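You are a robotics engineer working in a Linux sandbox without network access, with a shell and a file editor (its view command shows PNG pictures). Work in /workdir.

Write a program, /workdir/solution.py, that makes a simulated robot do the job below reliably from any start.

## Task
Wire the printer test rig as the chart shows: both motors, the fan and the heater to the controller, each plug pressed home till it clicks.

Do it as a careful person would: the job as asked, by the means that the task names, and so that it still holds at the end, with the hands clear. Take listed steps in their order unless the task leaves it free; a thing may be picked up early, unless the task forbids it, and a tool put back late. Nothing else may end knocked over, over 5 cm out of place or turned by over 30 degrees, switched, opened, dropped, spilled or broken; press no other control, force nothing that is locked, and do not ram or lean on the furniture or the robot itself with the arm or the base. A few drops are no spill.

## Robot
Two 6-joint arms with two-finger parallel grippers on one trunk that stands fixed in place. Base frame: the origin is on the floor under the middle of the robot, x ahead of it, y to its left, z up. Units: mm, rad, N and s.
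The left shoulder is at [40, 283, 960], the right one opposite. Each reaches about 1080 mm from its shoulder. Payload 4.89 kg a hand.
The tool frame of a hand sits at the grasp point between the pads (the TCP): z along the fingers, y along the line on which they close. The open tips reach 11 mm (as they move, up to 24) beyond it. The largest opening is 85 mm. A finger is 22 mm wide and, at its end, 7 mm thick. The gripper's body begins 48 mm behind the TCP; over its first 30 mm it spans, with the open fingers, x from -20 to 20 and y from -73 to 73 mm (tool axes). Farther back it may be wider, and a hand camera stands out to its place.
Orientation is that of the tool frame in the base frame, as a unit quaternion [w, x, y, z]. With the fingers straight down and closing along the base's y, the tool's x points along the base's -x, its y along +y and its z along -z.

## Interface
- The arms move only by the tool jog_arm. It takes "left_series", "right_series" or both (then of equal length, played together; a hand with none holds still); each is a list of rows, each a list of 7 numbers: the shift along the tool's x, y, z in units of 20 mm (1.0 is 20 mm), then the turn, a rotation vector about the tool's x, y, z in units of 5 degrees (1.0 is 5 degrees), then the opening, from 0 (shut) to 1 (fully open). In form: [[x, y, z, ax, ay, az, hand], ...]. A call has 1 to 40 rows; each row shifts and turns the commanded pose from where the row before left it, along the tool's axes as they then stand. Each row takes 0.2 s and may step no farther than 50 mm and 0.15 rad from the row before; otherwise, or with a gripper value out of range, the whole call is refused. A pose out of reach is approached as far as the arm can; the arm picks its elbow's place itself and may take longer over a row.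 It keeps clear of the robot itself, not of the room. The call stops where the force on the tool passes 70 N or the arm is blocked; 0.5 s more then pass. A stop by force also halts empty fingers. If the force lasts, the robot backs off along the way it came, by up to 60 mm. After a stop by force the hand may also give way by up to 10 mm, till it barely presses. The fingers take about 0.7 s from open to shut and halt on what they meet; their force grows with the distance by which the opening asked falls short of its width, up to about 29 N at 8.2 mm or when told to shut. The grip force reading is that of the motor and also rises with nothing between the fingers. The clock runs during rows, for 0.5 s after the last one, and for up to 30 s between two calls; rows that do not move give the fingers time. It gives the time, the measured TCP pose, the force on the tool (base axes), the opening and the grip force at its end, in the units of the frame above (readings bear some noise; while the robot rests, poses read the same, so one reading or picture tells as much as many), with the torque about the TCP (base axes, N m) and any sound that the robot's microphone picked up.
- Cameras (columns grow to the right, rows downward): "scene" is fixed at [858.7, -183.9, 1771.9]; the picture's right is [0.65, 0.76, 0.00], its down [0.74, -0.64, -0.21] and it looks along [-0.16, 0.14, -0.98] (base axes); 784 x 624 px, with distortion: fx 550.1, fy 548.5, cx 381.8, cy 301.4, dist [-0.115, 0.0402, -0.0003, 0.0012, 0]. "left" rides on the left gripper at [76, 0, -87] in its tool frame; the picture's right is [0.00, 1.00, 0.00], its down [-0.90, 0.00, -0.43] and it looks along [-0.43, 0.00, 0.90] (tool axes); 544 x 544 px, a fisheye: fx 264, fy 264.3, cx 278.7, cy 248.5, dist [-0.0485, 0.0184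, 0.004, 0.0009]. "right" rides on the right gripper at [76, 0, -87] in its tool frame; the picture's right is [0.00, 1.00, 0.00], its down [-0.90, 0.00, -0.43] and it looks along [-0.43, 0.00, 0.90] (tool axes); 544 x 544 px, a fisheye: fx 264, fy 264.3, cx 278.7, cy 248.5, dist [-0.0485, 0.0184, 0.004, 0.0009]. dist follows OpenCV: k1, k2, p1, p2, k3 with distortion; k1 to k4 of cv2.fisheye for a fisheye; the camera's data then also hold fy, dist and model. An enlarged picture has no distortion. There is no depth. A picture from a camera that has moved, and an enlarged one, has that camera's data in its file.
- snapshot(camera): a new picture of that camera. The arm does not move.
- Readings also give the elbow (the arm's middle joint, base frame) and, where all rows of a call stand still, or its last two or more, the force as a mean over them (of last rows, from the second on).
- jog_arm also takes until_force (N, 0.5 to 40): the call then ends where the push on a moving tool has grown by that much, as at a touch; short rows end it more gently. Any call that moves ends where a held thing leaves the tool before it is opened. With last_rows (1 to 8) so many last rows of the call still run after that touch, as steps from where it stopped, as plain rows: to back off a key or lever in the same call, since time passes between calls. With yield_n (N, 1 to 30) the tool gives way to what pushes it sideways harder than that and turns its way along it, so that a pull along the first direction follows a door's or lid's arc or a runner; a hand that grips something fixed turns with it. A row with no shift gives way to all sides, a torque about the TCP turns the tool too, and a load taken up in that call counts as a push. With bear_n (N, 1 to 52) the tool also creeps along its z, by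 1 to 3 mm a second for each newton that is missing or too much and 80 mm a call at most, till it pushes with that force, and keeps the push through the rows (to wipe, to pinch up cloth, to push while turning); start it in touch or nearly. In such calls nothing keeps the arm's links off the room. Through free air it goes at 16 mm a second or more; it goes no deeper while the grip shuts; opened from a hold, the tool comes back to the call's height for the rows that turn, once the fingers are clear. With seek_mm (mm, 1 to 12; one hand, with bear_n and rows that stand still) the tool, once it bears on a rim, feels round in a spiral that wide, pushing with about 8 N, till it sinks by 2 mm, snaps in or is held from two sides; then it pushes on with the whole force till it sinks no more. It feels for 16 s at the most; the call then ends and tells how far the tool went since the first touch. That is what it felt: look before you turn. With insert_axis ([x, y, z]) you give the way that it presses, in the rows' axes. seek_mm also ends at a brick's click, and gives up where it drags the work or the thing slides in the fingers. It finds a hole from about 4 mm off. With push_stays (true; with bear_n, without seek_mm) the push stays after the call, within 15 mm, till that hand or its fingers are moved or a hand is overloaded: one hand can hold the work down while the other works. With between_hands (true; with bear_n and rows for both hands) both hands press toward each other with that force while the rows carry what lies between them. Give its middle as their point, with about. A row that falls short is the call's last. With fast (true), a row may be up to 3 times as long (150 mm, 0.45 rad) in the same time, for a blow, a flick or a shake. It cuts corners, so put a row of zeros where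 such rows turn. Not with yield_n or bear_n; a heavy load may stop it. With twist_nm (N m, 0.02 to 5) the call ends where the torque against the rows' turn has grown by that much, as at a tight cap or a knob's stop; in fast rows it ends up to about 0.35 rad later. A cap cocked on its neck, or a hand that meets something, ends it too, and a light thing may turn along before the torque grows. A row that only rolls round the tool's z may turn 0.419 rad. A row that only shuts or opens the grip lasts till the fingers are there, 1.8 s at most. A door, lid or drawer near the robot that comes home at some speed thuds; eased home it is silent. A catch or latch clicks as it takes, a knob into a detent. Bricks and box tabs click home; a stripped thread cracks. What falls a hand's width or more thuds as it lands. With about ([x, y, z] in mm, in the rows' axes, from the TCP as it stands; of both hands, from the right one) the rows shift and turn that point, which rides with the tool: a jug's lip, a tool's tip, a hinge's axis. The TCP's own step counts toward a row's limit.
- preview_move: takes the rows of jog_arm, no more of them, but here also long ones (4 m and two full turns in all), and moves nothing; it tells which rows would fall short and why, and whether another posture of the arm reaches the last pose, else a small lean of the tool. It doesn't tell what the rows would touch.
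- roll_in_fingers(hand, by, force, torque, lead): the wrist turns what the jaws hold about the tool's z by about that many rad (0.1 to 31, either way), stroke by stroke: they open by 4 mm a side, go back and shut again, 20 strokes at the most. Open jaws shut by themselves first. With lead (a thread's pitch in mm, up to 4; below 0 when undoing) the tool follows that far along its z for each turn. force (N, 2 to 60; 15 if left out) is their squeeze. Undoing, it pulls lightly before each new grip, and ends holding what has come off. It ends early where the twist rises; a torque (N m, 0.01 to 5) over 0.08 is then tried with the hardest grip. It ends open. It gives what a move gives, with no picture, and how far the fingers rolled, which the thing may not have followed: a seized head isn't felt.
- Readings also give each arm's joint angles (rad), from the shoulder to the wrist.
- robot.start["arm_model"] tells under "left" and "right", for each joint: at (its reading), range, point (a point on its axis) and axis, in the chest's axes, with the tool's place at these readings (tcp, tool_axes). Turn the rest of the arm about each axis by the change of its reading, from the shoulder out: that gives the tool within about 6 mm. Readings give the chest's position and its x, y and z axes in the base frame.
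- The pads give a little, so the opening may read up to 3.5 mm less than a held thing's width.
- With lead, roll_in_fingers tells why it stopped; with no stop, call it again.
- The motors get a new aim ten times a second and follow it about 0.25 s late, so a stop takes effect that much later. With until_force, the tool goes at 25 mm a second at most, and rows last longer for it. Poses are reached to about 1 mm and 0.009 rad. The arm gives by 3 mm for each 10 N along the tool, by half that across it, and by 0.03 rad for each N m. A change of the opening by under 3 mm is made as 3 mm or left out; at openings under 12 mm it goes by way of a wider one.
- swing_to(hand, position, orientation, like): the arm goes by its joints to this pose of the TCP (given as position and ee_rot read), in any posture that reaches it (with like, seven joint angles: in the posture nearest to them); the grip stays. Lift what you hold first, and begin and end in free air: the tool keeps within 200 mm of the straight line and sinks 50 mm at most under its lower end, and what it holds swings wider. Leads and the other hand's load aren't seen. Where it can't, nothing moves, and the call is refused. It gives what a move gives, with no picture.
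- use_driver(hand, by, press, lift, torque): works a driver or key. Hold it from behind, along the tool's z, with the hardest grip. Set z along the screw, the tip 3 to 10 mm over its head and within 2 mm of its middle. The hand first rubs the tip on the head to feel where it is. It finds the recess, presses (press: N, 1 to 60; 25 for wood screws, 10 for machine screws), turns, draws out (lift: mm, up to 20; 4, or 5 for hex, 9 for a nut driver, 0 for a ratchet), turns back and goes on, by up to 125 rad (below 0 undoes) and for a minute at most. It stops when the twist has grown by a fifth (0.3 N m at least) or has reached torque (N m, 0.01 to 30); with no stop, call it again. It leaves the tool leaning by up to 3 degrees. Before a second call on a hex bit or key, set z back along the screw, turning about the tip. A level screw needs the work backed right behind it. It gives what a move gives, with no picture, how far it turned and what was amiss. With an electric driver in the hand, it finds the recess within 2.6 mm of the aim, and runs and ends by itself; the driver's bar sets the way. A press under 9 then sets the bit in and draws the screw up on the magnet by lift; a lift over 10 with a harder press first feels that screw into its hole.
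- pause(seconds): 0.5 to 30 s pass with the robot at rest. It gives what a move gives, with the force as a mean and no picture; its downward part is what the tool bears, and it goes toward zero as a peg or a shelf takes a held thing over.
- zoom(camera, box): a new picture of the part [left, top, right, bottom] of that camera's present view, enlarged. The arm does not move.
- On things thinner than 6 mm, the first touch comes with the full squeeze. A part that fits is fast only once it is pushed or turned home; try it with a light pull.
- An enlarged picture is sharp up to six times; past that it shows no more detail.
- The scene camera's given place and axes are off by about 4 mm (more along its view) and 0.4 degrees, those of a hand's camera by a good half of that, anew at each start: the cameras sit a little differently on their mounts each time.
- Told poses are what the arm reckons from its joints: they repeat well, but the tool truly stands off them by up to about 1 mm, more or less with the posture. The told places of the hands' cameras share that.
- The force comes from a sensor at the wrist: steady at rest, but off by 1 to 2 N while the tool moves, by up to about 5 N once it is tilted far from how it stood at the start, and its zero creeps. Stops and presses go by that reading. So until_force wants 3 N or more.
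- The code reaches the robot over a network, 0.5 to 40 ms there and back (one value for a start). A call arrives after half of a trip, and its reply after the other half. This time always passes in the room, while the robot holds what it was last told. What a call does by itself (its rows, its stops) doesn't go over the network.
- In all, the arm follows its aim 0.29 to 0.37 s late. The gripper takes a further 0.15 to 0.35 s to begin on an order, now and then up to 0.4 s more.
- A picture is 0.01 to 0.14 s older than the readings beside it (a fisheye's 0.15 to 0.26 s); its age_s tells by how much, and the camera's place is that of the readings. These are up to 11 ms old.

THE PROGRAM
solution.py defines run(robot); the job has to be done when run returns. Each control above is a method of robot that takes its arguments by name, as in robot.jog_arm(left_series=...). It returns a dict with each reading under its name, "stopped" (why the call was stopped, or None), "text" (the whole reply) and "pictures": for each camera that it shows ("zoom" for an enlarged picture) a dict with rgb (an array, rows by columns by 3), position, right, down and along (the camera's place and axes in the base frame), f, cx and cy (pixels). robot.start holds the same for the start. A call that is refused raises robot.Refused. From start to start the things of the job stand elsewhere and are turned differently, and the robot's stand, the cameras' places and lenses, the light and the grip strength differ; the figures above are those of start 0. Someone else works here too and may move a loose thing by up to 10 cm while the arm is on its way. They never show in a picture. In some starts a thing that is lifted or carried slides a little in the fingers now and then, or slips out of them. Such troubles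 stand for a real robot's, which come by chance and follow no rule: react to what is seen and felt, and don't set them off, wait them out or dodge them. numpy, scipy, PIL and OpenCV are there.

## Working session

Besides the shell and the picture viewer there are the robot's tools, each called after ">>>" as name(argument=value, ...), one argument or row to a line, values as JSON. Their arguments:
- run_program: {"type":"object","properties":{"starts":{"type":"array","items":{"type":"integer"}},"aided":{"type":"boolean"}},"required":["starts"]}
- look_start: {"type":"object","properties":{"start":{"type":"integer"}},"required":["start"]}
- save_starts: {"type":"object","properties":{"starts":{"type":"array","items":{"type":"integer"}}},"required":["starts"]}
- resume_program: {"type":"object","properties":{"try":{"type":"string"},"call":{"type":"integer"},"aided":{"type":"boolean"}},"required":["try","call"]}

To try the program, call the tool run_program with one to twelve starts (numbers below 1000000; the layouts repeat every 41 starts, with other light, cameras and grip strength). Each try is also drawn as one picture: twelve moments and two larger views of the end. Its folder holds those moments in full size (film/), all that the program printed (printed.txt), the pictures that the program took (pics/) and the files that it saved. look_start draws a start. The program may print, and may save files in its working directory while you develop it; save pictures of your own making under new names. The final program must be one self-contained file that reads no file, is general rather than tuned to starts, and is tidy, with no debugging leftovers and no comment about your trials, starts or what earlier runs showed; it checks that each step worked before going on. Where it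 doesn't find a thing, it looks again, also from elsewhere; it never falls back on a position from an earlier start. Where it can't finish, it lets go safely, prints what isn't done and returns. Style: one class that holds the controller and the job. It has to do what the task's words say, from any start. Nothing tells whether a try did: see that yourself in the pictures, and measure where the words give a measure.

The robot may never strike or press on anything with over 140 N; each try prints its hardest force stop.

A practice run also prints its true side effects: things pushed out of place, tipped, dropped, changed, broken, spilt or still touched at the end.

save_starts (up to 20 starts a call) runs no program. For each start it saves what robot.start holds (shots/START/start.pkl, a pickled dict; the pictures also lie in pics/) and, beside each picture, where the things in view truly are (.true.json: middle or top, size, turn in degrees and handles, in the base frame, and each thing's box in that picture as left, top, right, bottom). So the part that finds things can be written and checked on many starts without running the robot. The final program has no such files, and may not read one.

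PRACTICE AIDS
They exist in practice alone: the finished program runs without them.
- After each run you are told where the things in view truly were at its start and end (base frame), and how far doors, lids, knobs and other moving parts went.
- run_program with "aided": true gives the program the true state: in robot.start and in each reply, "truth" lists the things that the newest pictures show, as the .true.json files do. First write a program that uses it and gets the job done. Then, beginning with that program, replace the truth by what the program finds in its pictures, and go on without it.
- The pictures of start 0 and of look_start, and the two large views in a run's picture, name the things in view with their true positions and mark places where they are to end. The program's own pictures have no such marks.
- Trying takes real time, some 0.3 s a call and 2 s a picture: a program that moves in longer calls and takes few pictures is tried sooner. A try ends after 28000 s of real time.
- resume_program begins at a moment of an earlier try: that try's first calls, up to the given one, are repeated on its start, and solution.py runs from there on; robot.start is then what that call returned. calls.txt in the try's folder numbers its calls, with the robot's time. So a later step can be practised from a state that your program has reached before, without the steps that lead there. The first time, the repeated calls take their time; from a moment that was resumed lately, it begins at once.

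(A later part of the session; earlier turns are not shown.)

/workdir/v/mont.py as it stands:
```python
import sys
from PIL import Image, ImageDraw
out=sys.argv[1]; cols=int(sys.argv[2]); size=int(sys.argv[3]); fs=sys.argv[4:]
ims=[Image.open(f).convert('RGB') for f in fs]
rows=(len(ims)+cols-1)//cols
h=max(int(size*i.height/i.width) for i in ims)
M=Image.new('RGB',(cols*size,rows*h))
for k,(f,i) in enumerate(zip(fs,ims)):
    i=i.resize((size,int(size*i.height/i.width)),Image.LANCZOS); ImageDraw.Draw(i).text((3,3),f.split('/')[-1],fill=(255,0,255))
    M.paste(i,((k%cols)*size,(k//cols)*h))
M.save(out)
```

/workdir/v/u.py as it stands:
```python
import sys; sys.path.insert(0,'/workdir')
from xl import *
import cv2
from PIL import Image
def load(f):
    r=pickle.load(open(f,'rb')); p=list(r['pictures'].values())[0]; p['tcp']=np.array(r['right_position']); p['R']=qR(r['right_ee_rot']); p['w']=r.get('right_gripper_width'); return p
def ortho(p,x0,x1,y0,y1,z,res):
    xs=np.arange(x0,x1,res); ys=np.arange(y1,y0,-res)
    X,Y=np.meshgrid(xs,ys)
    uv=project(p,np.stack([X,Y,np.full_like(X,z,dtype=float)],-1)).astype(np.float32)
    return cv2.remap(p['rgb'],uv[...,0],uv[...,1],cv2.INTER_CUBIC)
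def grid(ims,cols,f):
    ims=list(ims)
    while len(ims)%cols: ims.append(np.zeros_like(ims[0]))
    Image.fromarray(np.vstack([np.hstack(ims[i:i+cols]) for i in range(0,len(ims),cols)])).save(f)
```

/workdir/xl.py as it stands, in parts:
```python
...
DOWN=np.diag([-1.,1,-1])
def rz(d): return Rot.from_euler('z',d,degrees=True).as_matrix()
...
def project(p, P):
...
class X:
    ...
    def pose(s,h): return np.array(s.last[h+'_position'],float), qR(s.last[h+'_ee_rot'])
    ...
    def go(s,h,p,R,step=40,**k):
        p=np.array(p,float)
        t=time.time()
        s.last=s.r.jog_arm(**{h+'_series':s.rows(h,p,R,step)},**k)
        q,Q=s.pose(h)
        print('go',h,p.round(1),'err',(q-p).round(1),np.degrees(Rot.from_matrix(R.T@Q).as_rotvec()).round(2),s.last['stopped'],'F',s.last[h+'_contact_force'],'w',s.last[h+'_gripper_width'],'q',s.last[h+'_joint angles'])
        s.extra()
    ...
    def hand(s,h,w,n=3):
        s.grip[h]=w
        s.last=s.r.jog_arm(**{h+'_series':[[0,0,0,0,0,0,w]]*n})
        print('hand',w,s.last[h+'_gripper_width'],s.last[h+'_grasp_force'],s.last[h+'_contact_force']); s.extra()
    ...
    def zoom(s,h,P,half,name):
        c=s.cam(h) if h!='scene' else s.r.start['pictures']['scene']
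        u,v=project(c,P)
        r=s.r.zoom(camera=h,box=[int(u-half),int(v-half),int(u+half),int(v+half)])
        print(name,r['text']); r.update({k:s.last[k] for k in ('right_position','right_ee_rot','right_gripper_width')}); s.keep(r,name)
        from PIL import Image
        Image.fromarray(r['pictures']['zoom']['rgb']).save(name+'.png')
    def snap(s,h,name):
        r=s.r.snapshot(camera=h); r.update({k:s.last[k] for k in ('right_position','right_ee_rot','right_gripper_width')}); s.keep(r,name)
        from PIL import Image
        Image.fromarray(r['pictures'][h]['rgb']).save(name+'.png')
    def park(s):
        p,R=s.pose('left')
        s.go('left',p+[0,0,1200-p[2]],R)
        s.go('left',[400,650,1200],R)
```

View /workdir/v/a.png

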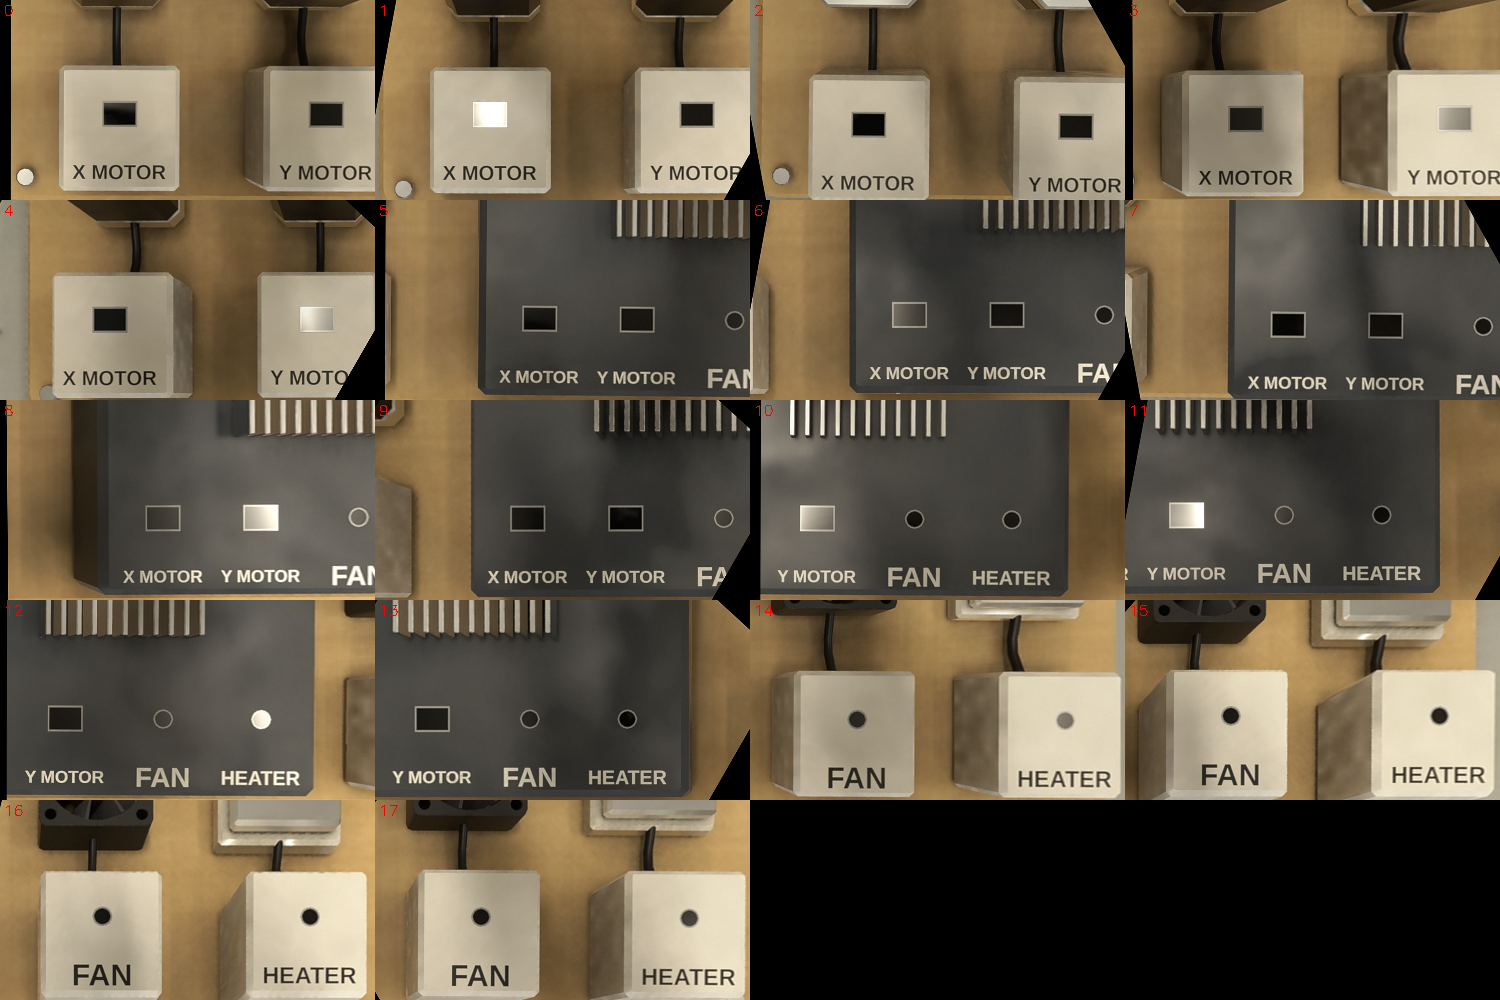

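```bash
cd /workdir; cat > v/ba.py <<'EOF'
import sys; sys.path.insert(0,'v')
from u import *
from scipy.optimize import least_squares
def outline(kind,grow,yaw=0):
    if kind=='r':
        a,b=6.3+grow,4.4+grow
        pts=[(t*a*.9,s*b,0,s) for t in np.linspace(-1,1,12) for s in(-1,1)]+[(s*a,t*b*.9,s,0) for t in np.linspace(-1,1,12) for s in(-1,1)]
    else:
        r=3.2+grow; pts=[(r*np.cos(t),r*np.sin(t),np.cos(t),np.sin(t)) for t in np.arange(48)*np.pi/24]
    return np.array(pts)
def detect(p,c,kind,z=782,rad=9,res=0.1):
    H=rad+9
    o=ortho(p,c[0]-H,c[0]+H,c[1]-H,c[1]+H,z,res)
    if (o.sum(2)==0).mean()>.3: return None
    g=cv2.GaussianBlur(np.log(o.astype(np.float32).mean(2)+15),(0,0),1.5)
    gx=cv2.Sobel(g,cv2.CV_32F,1,0)/8; gy=-cv2.Sobel(g,cv2.CV_32F,0,1)/8
    best=None
    for sc in np.arange(.94,1.07,.02):
        n=int(rad/res); m=int(round(H/res)); S=np.zeros((2*n+1,2*n+1),np.float32)
        for gr in (0,.7):
            for x,y,nx,ny in outline(kind,gr):
                i=m-int(round(y*sc/res)); j=m+int(round(x*sc/res)); sl=np.s_[i-n:i+n+1,j-n:j+n+1]
                S+=np.sqrt(np.abs(gx[sl]*nx+gy[sl]*ny))
        S=cv2.GaussianBlur(S,(0,0),1)
        i,j=np.unravel_index(S.argmax(),S.shape)
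        if best is None or S.max()>best[0]: best=(S.max(),np.array([c[0]+(j-n)*res,c[1]-(i-n)*res,z]),sc)
    return best
if __name__=='__main__':
    S0=np.array([[447,84],[529,84],[622,82],[661,82],[700,82],[739,82],[832,83],[915,83.]]); kinds='rrrrcccc'
    obs=[]
    for n in range(18):
        p=load(f'runs/004_start0/a{n:02d}.pkl')
        for k in ([0,1] if n<5 else [2,3] if n<10 else [3,4,5] if n<14 else [6,7]):
            d=detect(p,S0[k],kinds[k])
            if d: obs.append((p,k,project(p,d[1]),n,d[2]))
    def cam(p,x):
        q=dict(p); R=p['R']; dR=R@Rot.from_rotvec(x[3:6]).as_matrix()@R.T
        q['position']=p['position']+R@x[:3]
        for a in('right','down','along'): q[a]=dR@p[a]
        return q
    def res(x):
        return np.concatenate([(project(cam(p,x),[*x[7+2*k:9+2*k],x[6]])-uv)*200/p['f'] for p,k,uv,n,_ in obs])
    r=least_squares(res,np.r_[np.zeros(6),782,S0.ravel()],loss='soft_l1',f_scale=.3)
    x=r.x; print(x[:3].round(2),np.degrees(x[3:6]).round(2),x[6]); print(x[7:].reshape(-1,2).round(2).tolist())
    print(' '.join(f'{o[3]}/{o[1]}:{e.round(1)}' for o,e in zip(obs,r.fun.reshape(-1,2))))
    print(np.sqrt(np.diag(np.linalg.inv(r.jac.T@r.jac)))[:9]*.4)
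    pickle.dump(x,open('v/cal0.pkl','wb'))
EOF
python3 v/ba.py; cd runs/004_start0;  python3 /workdir/v/mont.py /workdir/v/a.png 4 380 r18.png r19.png r20.png r23.png b2?.png
```

```text
[ 1.89 -0.04 -4.13] [ 0.19  0.39 -0.03] 780.4826327605035
[[445.09, 81.93], [530.07, 81.93], [620.18, 81.94], [660.19, 81.91], [700.21, 81.77], [740.2, 81.71], [829.98, 81.67], [914.58, 81.16]]
0/0:[-2.1  0.3] 0/1:[-1.5  0.4] 1/0:[-0.2 -0. ] 1/1:[-0.1  0. ] 2/0:[-0.  -0.1] 2/1:[ 0.2 -0.7] 3/0:[ 0.1 -0.7] 3/1:[ 0.1 -0.3] 4/0:[-0.1  0.2] 4/1:[0.1 0.1] 5/2:[ 0.1 -0.1] 5/3:[ 0.4 -0.1] 6/2:[0.1 0.1] 6/3:[0.1 0.1] 7/2:[-0.2 -0.2] 7/3:[-0.1 -0.4] 8/2:[-0.2  0.2] 8/3:[-0.3  0.2] 9/2:[ 0.  -0.5] 9/3:[ 0.1 -0.6] 10/3:[-0.  -0.1] 10/4:[ 0.1 -0.1] 10/5:[0.3 0.1] 11/3:[-0.1  0.4] 11/4:[-0.1  0.1] 11/5:[-0.1 -0.1] 12/3:[-0.1  0.2] 12/4:[-0.   0.2] 12/5:[0.1 0.1] 13/3:[0.3 0.3] 13/4:[0.4 0.1] 13/5:[0.5 0.1] 14/6:[ 0.1 -0.1] 14/7:[0.1 0.1] 15/6:[-0.3 -0.3] 15/7:[-0.4 -0.2] 16/6:[-0.2  0.3] 16/7:[-0.1  0.1] 17/6:[ 0.1 -0.1] 17/7:[ 0.3 -0.1]
[1.60274477 1.64540282 1.08908101 0.00814366 0.00802407 0.00462495
 0.52018354 0.28005453 0.24979247]
```

View /workdir/v/a.png

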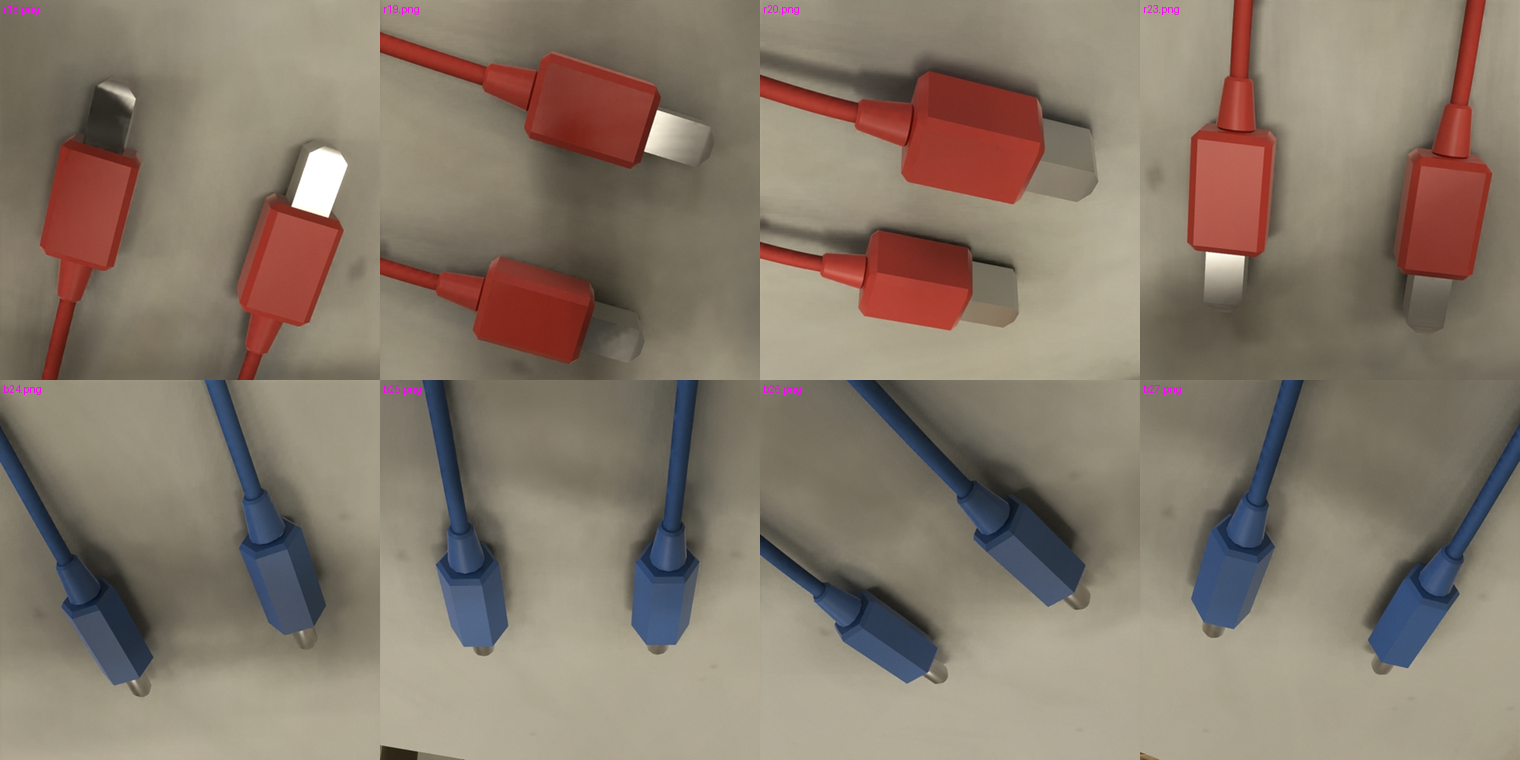

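```bash
cd /workdir; cat >> v/u.py <<'EOF'
def calcam(p,x):
    q=dict(p); R=p['R']; dR=R@Rot.from_rotvec(x[3:6]).as_matrix()@R.T
    q['position']=p['position']+R@x[:3]
    for a in('right','down','along'): q[a]=dR@p[a]
    return q
def plane(p,o,u,v,ur,vr,res,gridmm=5):
    us=np.arange(*ur,res); vs=np.arange(vr[1],vr[0],-res); U,V=np.meshgrid(us,vs)
    uv=project(p,np.asarray(o,float)+U[...,None]*np.asarray(u)+V[...,None]*np.asarray(v)).astype(np.float32)
    im=cv2.remap(p['rgb'],uv[...,0],uv[...,1],cv2.INTER_CUBIC)
    k=int(round(gridmm/res)); 
    if k: im[::k,::2]=(0,255,255); im[::2,::k]=(0,255,255)
    return im
EOF
python3 - <<'EOF'
import sys; sys.path.insert(0,'v')
from u import *
x=pickle.load(open('v/cal0.pkl','rb'))
L=lambda n: calcam(load(f'runs/004_start0/{n}.pkl'),x)
a=rz(180-17)[:,0]; b=rz(180-17)[:,1]; up=np.array([0,0,1.])
c=np.array([413,-121,747.5])
ims=[plane(L('r19'),c+up*7.5,a,b,(-30,30),(-15,15),.08), plane(L('r19'),c+up*5.5,a,b,(-30,30),(-15,15),.08),
plane(L('r20'),c-b*8,a,up,(-30,30),(-15,15),.08),plane(L('r20'),c-b*4,a,up,(-30,30),(-15,15),.08)]
a=rz(24)[:,0]; b=rz(24)[:,1]; c=np.array([1003,-108,746.])
ims+=[plane(L('b24'),c,a,b,(-30,30),(-15,15),.08),plane(L('b26'),c,a,b,(-30,30),(-15,15),.08)]
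grid(ims,2,'v/a.png')
EOF
```

```text
(no output)
```

View /workdir/v/a.png

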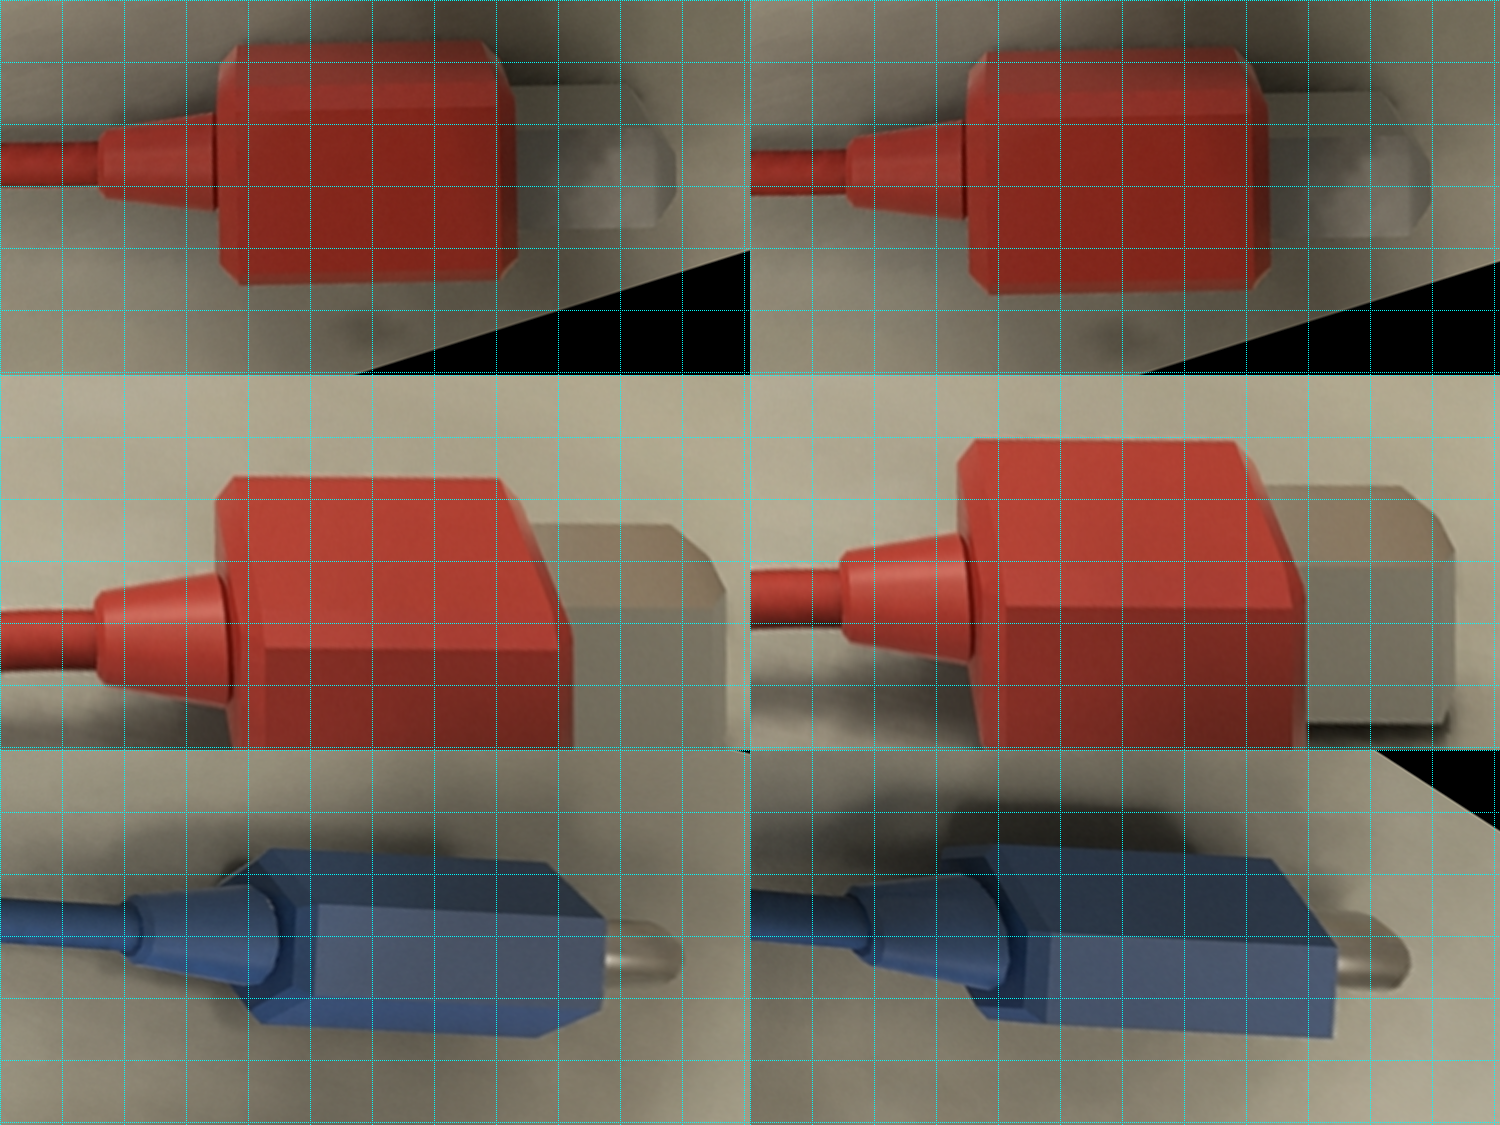

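```bash
cd /workdir; cat > v/main.py <<'EOF'
UP=np.array([0,0,1.])
def tool(a,h,th):
    t=np.radians(th); z=np.cos(t)*a-np.sin(t)*h; x=np.sin(t)*a+np.cos(t)*h
    return np.stack([x,np.cross(z,x),z],1)
def run(robot):
    x=X(robot); x.park()
    H='right'
    x.grip[H]=14/85
    x.go(H,[560,-90,850],DOWN)
    for th in (90,35):
        R=tool(np.array([-1.,0,0]),UP,th)
        x.go(H,[600,-90,790],R)
        x.go(H,[600,-90,750],R,step=1.5,until_force=4)
        x.last=robot.pause(seconds=0.6); print(th,x.pose(H)[0],x.last[H+'_contact_force'])
        x.go(H,[600,-90,800],R)
    a=rz(164)[:,0]; front=np.array([413,-121,740.])+rz(163)@[11.4,-.6,0]
    th=35; R=tool(a,UP,th)
    C1=front-a*(3+22*np.sin(np.radians(th)))+UP*1.5
    tcp=C1-23.5*R[:,2]+11*R[:,0]
    x.grip[H]=32/85
    x.go(H,tcp+UP*40,R); robot.pause(seconds=.5)
    x.zoom(H,front+UP*7,60,'g0')
    x.go(H,tcp,R,step=10)
    x.last=robot.pause(seconds=.5); x.zoom(H,front+UP*7,50,'g1')
    x.hand(H,0,5)
    x.zoom(H,front+UP*7,50,'g2')
    p,Q=x.pose(H); ft=Q.T@(front+UP*7.5-p); print('front in tool',ft)
    x.go(H,tcp+UP*100,R,step=20); robot.pause(seconds=.5)
    p,Q=x.pose(H); x.zoom(H,p+Q@ft,50,'g3')
    R2=tool(-UP,np.array([-1.,0,0]),th)
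    S=np.array([445.1,81.9,780.5])
    x.go(H,S+UP*70-R2@ft,R2,step=15); robot.pause(seconds=.5)
    x.snap('scene','sc1')
    x.go(H,S+UP*17-R2@ft,R2,step=15); x.last=robot.pause(seconds=.5)
    p,Q=x.pose(H); x.zoom(H,p+Q@ft,50,'g4'); x.snap(H,'h4')
    for d in (12,9,6,3,0,-2,-4,-6):
        x.go(H,S+UP*d-R2@ft,R2,step=1.5)
        p,Q=x.pose(H); print('   front',(p+Q@ft-S).round(1),x.last[H+'_moment'])
        if d in(6,0,-6): x.zoom(H,p+Q@ft,50,f'g5_{d}')
    x.hand(H,30/85,4)
    p,Q=x.pose(H)
    x.go(H,p-Q[:,2]*40,Q,step=10); robot.pause(seconds=.5); x.zoom(H,S+UP*10,50,'g6')
    x.go(H,[400,-100,950],DOWN); robot.pause(seconds=.5); x.snap(H,'h7'); x.snap('scene','sc2')
EOF
cat xl.py v/main.py > solution.py
```

```text
(no output)
```

>>> run_program(
  starts=[0],
  aided=true,
)

```text
start 0: the program ran to its end; ended at 62 s after 48 calls; force stops 0; side effects: none; picture: runs/005_start0/film.png
truly, at the start (base frame, mm): red lead middle [513.0, -173.0, 743.0]; red plug middle [400.0, -163.0, 747.0], turned -17.0 degrees; red plug middle [413.0, -121.0, 747.0], turned -8.0 degrees; green lead middle [443.0, -4.0, 743.0]; green plug middle [344.0, -58.0, 747.0], turned 16.0 degrees; green plug middle [330.0, -16.0, 747.0], turned -179.0 degrees; blue lead middle [909.0, -168.0, 742.0]; blue plug middle [1019.0, -149.0, 746.0], turned 159.0 degrees; blue plug middle [1003.0, -108.0, 746.0], turned -154.0 degrees; yellow lead middle [920.0, -49.0, 742.0]; yellow plug middle [1027.0, -19.0, 746.0], turned -137.0 degrees; yellow plug middle [1007.0, 20.0, 746.0], turned -159.0 degrees; wiring chart middle [617.0, 342.0, 873.0], turned 4.0 degrees
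truly, at the end (base frame, mm): red lead middle [485.0, -13.0, 778.0]; red plug middle [396.0, -143.0, 747.0], turned 145.0 degrees; red plug middle [445.0, 82.0, 790.0], turned 0.0 degrees; green lead middle [443.0, -4.0, 743.0]; green plug middle [344.0, -58.0, 747.0], turned 16.0 degrees; green plug middle [330.0, -16.0, 747.0], turned -179.0 degrees; blue lead middle [909.0, -168.0, 742.0]; blue plug middle [1019.0, -149.0, 746.0], turned 159.0 degrees; blue plug middle [1003.0, -108.0, 746.0], turned -154.0 degrees; yellow lead middle [920.0, -49.0, 742.0]; yellow plug middle [1027.0, -19.0, 746.0], turned -137.0 degrees; yellow plug middle [1007.0, 20.0, 746.0], turned -159.0 degrees
1] err [-0.9 -0.6  0.4] [-0.07 -0.17  0.14] None F [-0.5, 1.0, -0.5] w 15.9 q [0.897, 0.469, 0.0, 1.979, 2.862, 2.035, 0.801]
go right [428.7  82.2 826.1] err [-0.1  0.3 -0.3] [-0.29 -0.02 -0.15] None F [-0.7, 1.8, 0.3] w 15.9 q [0.895, 0.583, 0.0, 1.995, 2.995, 2.03, 0.791]
g4 5.19 times; it has an f, cx and cy of its own
go right [428.7  82.2 821.1] err [ 0.5 -0.1 -0.6] [-0.04  0.09  0.25] None F [-0.3, 1.8, -0.1] w 15.9 q [0.895, 0.593, 0.0, 1.993, 3.0, 2.033, 0.801]
   front [ 0.5 -0.1 11.4] [-0.17, -0.04, -0.04]
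go right [428.7  82.2 818.1] err [ 0.4 -0.5  0.8] [ 0.33 -0.17 -0.47] None F [0.4, 0.2, 0.9] w 15.9 q [0.899, 0.599, 0.0, 1.991, 2.997, 2.042, 0.792]
   front [ 0.5 -0.8  9.9] [-0.27, -0.04, -0.1]
go right [428.7  82.2 815.1] err [-0.2 -0.5  1.9] [ 0.14 -0.17  0.07] None F [-0.1, -3.2, 5.3] w 15.9 q [0.897, 0.604, 0.0, 1.993, 3.005, 2.04, 0.801]
   front [-0.1 -0.6  8. ] [-0.32, -0.15, -0.12]
g5_6 5.19 times; it has an f, cx and cy of its own
go right [428.7  82.2 812.1] err [-0.1 -0.3  1.3] [ 0.25 -0.17  0.04] None F [-0.7, -3.7, 7.7] w 15.9 q [0.899, 0.611, 0.0, 1.993, 3.012, 2.042, 0.801]
   front [-0.  -0.5  4.4] [-0.41, -0.15, -0.17]
go right [428.7  82.2 809.1] err [ 0.1 -0.2  2.6] [ 0.03 -0.17  0.11] None F [0.5, -6.8, 14.4] w 15.9 q [0.897, 0.614, 0.0, 1.995, 3.025, 2.039, 0.799]
   front [ 0.2 -0.3  2.7] [-0.45, -0.27, -0.18]
g5_0 5.19 times; it has an f, cx and cy of its own
go right [428.7  82.2 807.1] err [-0.4 -0.3  0.4] [ 0.03 -0.28  0.11] None F [0.4, -7.6, 16.3] w 15.9 q [0.899, 0.625, 0.0, 1.995, 3.037, 2.04, 0.799]
    >> heard: snap
   front [-0.3 -0.4 -1.5] [-0.45, -0.35, -0.19]
go right [428.7  82.2 805.1] err [-0.2 -0.1  2.3] [ 0.03 -0.17  0.11] None F [-2.2, -11.2, 21.2] w 15.9 q [0.897, 0.625, 0.0, 1.993, 3.03, 2.037, 0.801]
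   front [-0.1 -0.2 -1.6] [-0.52, -0.38, -0.24]
go right [428.7  82.2 803.1] err [-0.4  0.2  4.1] [ 0.18 -0.38  0.18] None F [-3.2, -12.8, 29.8] w 15.9 q [0.901, 0.628, 0.0, 1.993, 3.033, 2.044, 0.803]
   front [-0.2  0.1 -1.8] [-0.54, -0.47, -0.25]
g5_-6 5.19 times; it has an f, cx and cy of its own
hand 0.35294117647058826 30.0 0.1 [-0.5, 1.4, -0.1]
go right [405.1  82.3 840. ] err [  0.8   1.2 -12.8] [-1.22  1.59 -0.45] None F [0.0, 1.8, -0.4] w 30.0 q [0.922, 0.557, 0.0, 2.025, 2.981, 2.019, 0.819]
g6 5.17 times; it has an f, cx and cy of its own
go right [ 400. -100.  950.] err [-0.7  1.4  0.7] [ 0.23 -0.11  0.11] None F [0.0, 0.0, -0.5] w 30.0 q [0.469, 0.016, 0.0, 2.068, 2.084, 1.574, 0.471]
```

```bash
cd /workdir/runs/005_start0; head -32 printed.txt | cut -c1-130; python3 /workdir/v/mont.py /workdir/v/a.png 4 380 g0.png g1.png g2.png g3.png g4.png g5_6.png g5_-6.png g6.png h4.png h7.png sc1.png sc2.png
```

```text
go left [ 622.4  203.  1200. ] err [-0.2  0.1 -0.6] [-0.   -0.11 -0.  ] None F [0.1, 0.0, -0.4] w 85.2 q [0.145, 0.241, 0.0, 1.155
go left [ 400.  650. 1200.] err [-1.6 -0.8  1.3] [ 0.11 -0.11 -0.  ] None F [0.2, -0.1, 0.1] w 85.2 q [-0.93, -0.236, 0.0, 1.627, 
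go right [560. -90. 850.] err [-0.4  0.2  0.1] [-0.11 -0.23  0.11] None F [-0.2, -0.3, 0.1] w 14.4 q [0.358, 0.445, 0.0, 1.824, 2.
go right [600. -90. 790.] err [-0.4 -0.7  0.1] [0.23 0.23 0.11] None F [-0.5, -0.1, 0.4] w 14.4 q [0.335, 0.604, 0.0, 1.751, 2.351
go right [600. -90. 750.] err [ 0.3 -0.8 14.1] [ 0.23 -0.    0.11] stopped in row 20 (right hand): the force on the tool changed b
    >> stopped in row 20 (right hand): the force on the tool changed by as much as was asked; the commanded pose now lies on the r
90 [600.3 -90.8 764.1] [-0.2, 0.1, 0.5]
go right [600. -90. 800.] err [-0.9  0.   0. ] [-0.23 -0.34 -0.34] None F [-0.2, 0.0, -0.5] w 14.4 q [0.335, 0.585, 0.0, 1.756, 2.
go right [600. -90. 790.] err [0.  0.1 0.3] [ 0.    0.18 -0.26] None F [0.8, -1.8, 0.2] w 14.4 q [0.253, 1.087, 0.0, 0.869, 1.009,
go right [600. -90. 750.] err [ 0.1  0.1 12.6] [-0.05  0.03  0.1 ] stopped in row 21 (right hand): the force on the tool changed b
    >> stopped in row 21 (right hand): the force on the tool changed by as much as was asked; the commanded pose now lies on the r
35 [600.  -89.8 762.6] [0.4, -1.6, 0.9]
go right [600. -90. 800.] err [-1.  -0.2 -0.4] [ 0.1  -0.08  0.05] None F [0.7, -2.2, -0.6] w 14.4 q [0.255, 1.072, 0.0, 0.876, 1.
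go right [ 429.7 -125.   804. ] err [-0.   0.7  1.4] [-0.47  0.54  0.12] None F [1.3, -2.0, 0.2] w 32.4 q [0.182, 0.649, 0.0, 1.70
g0 4.13 times; it has an f, cx and cy of its own
go right [ 429.7 -125.   764. ] err [-0.1  0.6 -0.1] [ 0.23 -0.22  0.31] None F [1.1, -2.4, 0.8] w 32.4 q [0.187, 0.717, 0.0, 1.71
g1 5.18 times; it has an f, cx and cy of its own
hand 0 16.5 28.8 [0.9, -2.6, 1.3]
g2 5.18 times; it has an f, cx and cy of its own
front in tool [ 2.95365271 -0.34907779 32.80199053]
go right [ 429.7 -125.   864. ] err [-0.  -0.2  0. ] [-0.   -0.07  0.06] None F [1.0, -2.2, -0.5] w 16.5 q [0.183, 0.553, 0.0, 1.6
g3 5.19 times; it has an f, cx and cy of its own
go right [428.7  82.2 879.1] err [-0.9 -0.6  0.4] [-0.07 -0.17  0.14] None F [-0.5, 1.0, -0.5] w 15.9 q [0.897, 0.469, 0.0, 1.979,
go right [428.7  82.2 826.1] err [-0.1  0.3 -0.3] [-0.29 -0.02 -0.15] None F [-0.7, 1.8, 0.3] w 15.9 q [0.895, 0.583, 0.0, 1.995, 
g4 5.19 times; it has an f, cx and cy of its own
go right [428.7  82.2 821.1] err [ 0.5 -0.1 -0.6] [-0.04  0.09  0.25] None F [-0.3, 1.8, -0.1] w 15.9 q [0.895, 0.593, 0.0, 1.993,
   front [ 0.5 -0.1 11.4] [-0.17, -0.04, -0.04]
go right [428.7  82.2 818.1] err [ 0.4 -0.5  0.8] [ 0.33 -0.17 -0.47] None F [0.4, 0.2, 0.9] w 15.9 q [0.899, 0.599, 0.0, 1.991, 2
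   front [ 0.5 -0.8  9.9] [-0.27, -0.04, -0.1]
go right [428.7  82.2 815.1] err [-0.2 -0.5  1.9] [ 0.14 -0.17  0.07] None F [-0.1, -3.2, 5.3] w 15.9 q [0.897, 0.604, 0.0, 1.993,
   front [-0.1 -0.6  8. ] [-0.32, -0.15, -0.12]
g5_6 5.19 times; it has an f, cx and cy of its own
```

View /workdir/v/a.png

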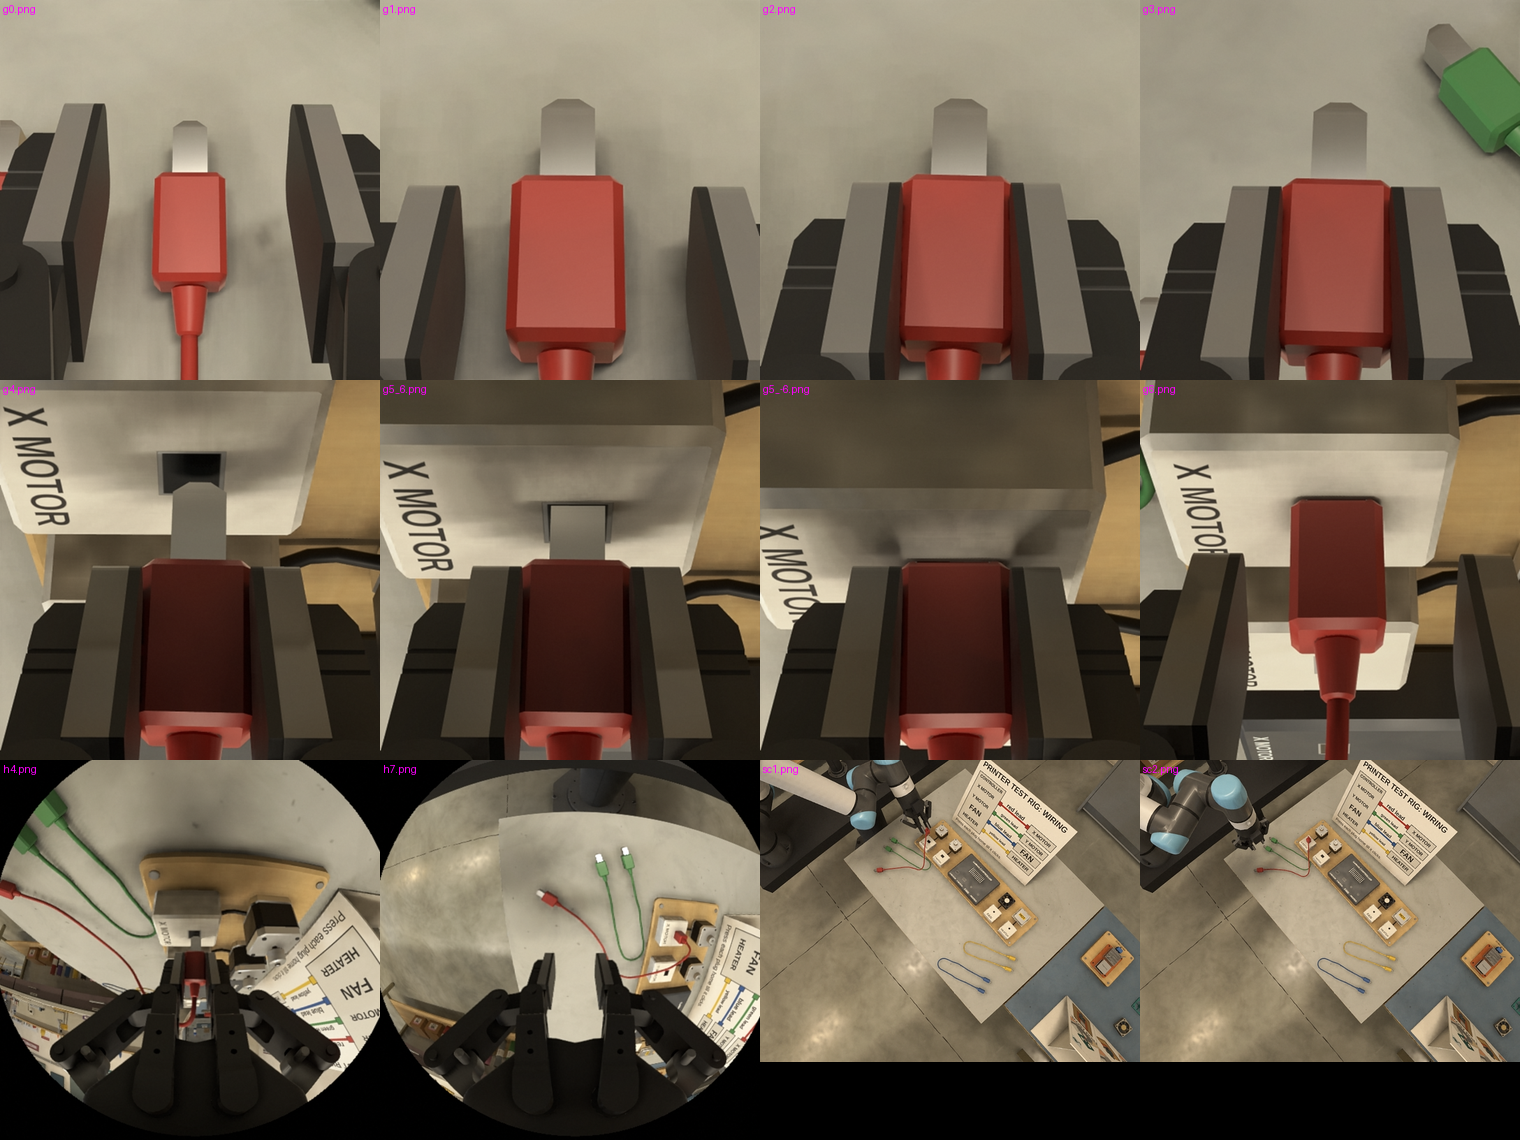

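```bash
cd /workdir
grep -h "stopped in row" runs/005_start0/printed.txt | tail -1
cat > v/rig.py <<'EOF'
import sys; sys.path.insert(0,'v')
from u import *
def template(yaw,res):
    n,m=int(330/res),int(130/res)
    X,Y=np.meshgrid(np.arange(-n,n+1)*res,np.arange(m,-m-1,-1)*res)
    c,s=np.cos(yaw),np.sin(yaw); x=c*X+s*Y; y=-s*X+c*Y
    T=np.zeros(X.shape,np.float32)
    blocks=sum((abs(abs(x)-o)<22)&(abs(y+5)<22) for o in(150,235))>0
    box=(abs(x)<76)&(abs(y-30)<58)
    gaps=(abs(y+5)<22)&((abs(abs(x)-192)<12)|(abs(abs(x)-103)<14))
    return blocks,box,gaps
if __name__=='__main__':
    for s in range(20):
        p=pickle.load(open(f'shots/{s}/start.pkl','rb'))['pictures']['scene']
        res=2;o=ortho(p,100,1300,-300,500,780,res).astype(np.float32)
        g=np.log(o[...,2]+20); best=None
        for yaw in np.arange(-6,6.1,1):
            b,c,gp=template(np.radians(yaw),res)
            f=lambda m: cv2.matchTemplate(g,m.astype(np.float32)/m.sum(),cv2.TM_CCORR)
            B=f(b); S=np.minimum(B-f(c),B-f(gp))+.3*(B-f(c))
            i,j=np.unravel_index(S.argmax(),S.shape)
            if best is None or S.max()>best[0]: best=(S.max(),100+(j+b.shape[1]//2)*res,500-(i+b.shape[0]//2)*res,yaw)
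        print(s,np.round(best,2),'heater dist',np.hypot(best[1]+235-60,best[2]+420).round())
    x=pickle.load(open('v/cal0.pkl','rb'))
    p=pickle.load(open(f'shots/0/start.pkl','rb'))['pictures']['scene']
    L=lambda n: calcam(load(f'runs/003_start0/{n}.pkl'),x)
    c=np.array([680.1,81.8,780])
    grid([plane(L('w2'),c,[1,0,0],[0,1,0],(-320,320),(-70,170),.5,20),plane(L('w6'),c,[1,0,0],[0,1,0],(-320,320),(-70,170),.5,20)],1,'v/a.png')
EOF
python3 v/rig.py
```

```text
    >> stopped in row 21 (right hand): the force on the tool changed by as much as was asked; the commanded pose now lies on the row's line, as far along as the tool gotTraceback (most recent call last):
  File "/workdir/v/rig.py", line 20, in <module>
    B=f(b); S=np.minimum(B-f(c),B-f(gp))+.3*(B-f(c))
  File "/workdir/v/rig.py", line 19, in <lambda>
    f=lambda m: cv2.matchTemplate(g,m.astype(np.float32)/m.sum(),cv2.TM_CCORR)
                ~~~~~~~~~~~~~~~~~^^^^^^^^^^^^^^^^^^^^^^^^^^^^^^^^^^^^^^^^^^^^^
cv2.error: OpenCV(4.12.0) /io/opencv/modules/imgproc/src/templmatch.cpp:1168: error: (-215:Assertion failed) (depth == CV_8U || depth == CV_32F) && type == _templ.type() && _img.dims() <= 2 in function 'matchTemplate'
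```

View /workdir/v/a.png

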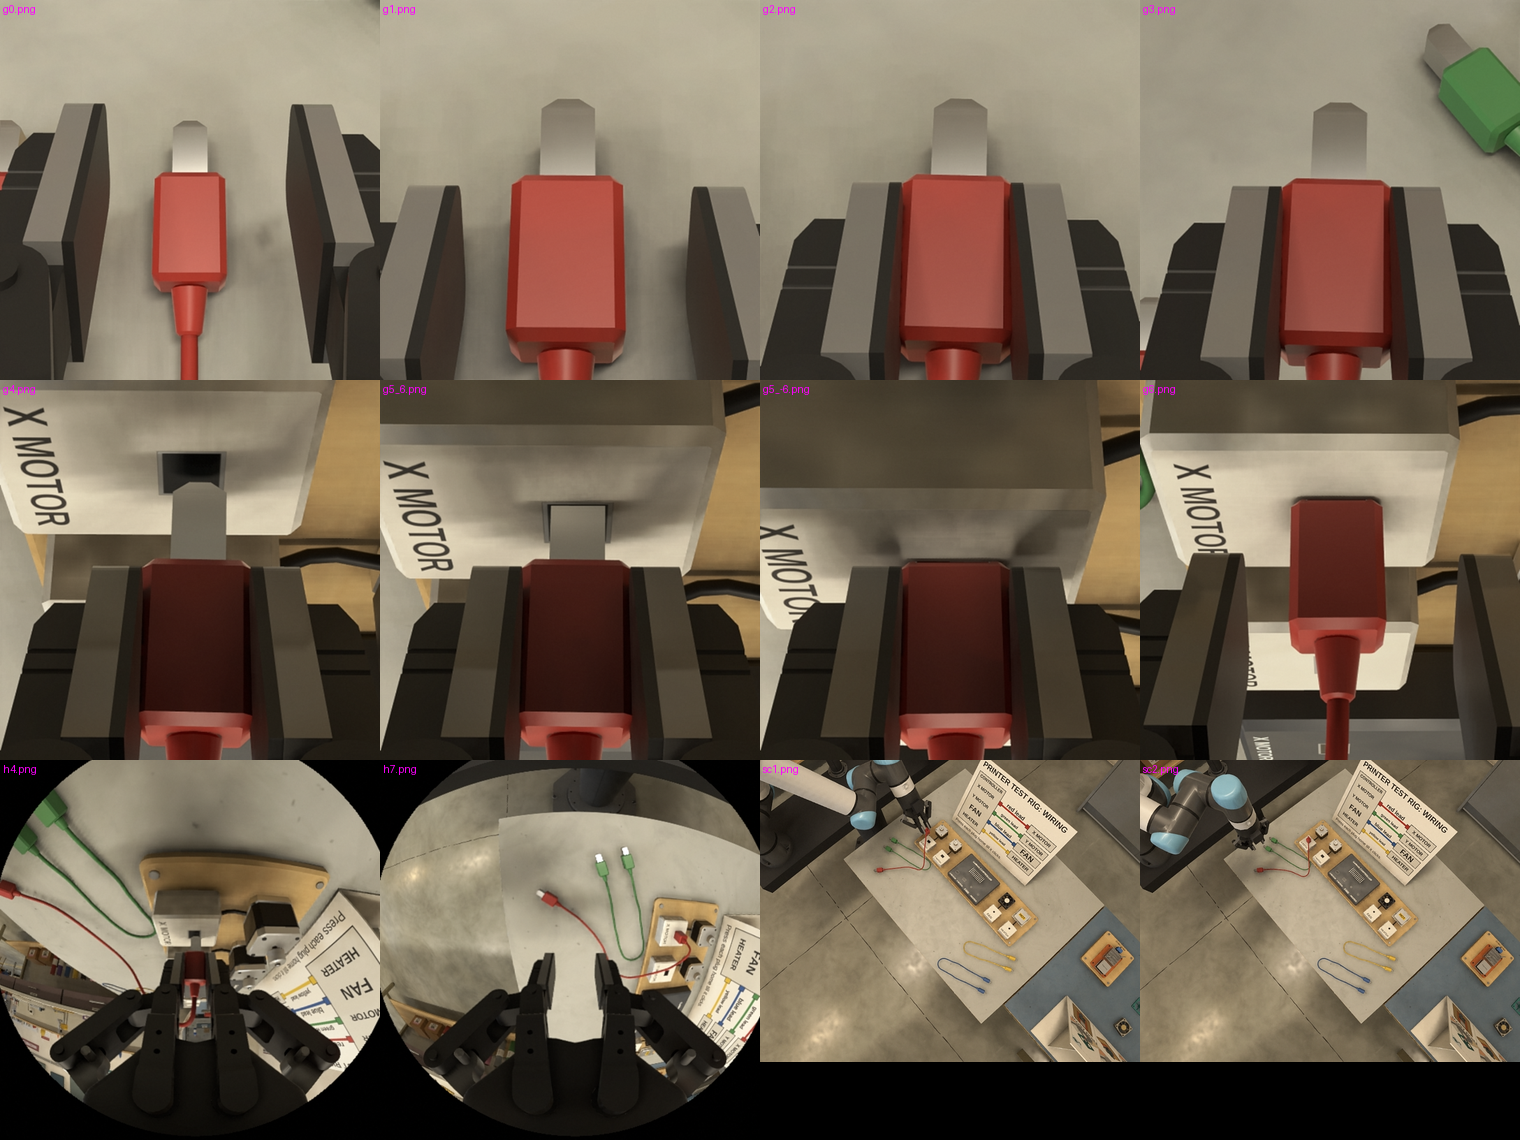

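```bash
cd /workdir; sed -i 's|m.astype(np.float32)/m.sum()|(m/m.sum()).astype(np.float32)|' v/rig.py; python3 v/rig.py
```

```text
0 [  0.87 686.    82.     0.  ] heater dist 997.0
1 [  0.94 680.   -40.     1.  ] heater dist 936.0
2 [  0.85 630.    70.     0.  ] heater dist 942.0
3 [  0.94 638.    64.     0.  ] heater dist 946.0
4 [  1.03 638.    58.     0.  ] heater dist 943.0
5 [  0.96 628.   -32.     0.  ] heater dist 892.0
6 [  1. 676.  68.   0.] heater dist 981.0
7 [  0.98 690.   168.     0.  ] heater dist 1046.0
8 [  0.97 634.    64.     0.  ] heater dist 943.0
9 [  0.94 626.    84.     0.  ] heater dist 946.0
10 [  0.9 686.  168.    0. ] heater dist 1043.0
11 [  0.95 632.   -12.     0.  ] heater dist 904.0
12 [  0.9 624.   72.    0. ] heater dist 938.0
13 [  0.92 624.    74.     2.  ] heater dist 939.0
14 [  0.82 678.    80.     1.  ] heater dist 989.0
15 [  0.92 624.    74.    -1.  ] heater dist 939.0
16 [  0.92 644.    26.     1.  ] heater dist 933.0
17 [  0.95 624.    84.     0.  ] heater dist 945.0
18 [  0.91 630.    84.     1.  ] heater dist 950.0
19 [  0.88 636.    68.     1.  ] heater dist 947.0
```

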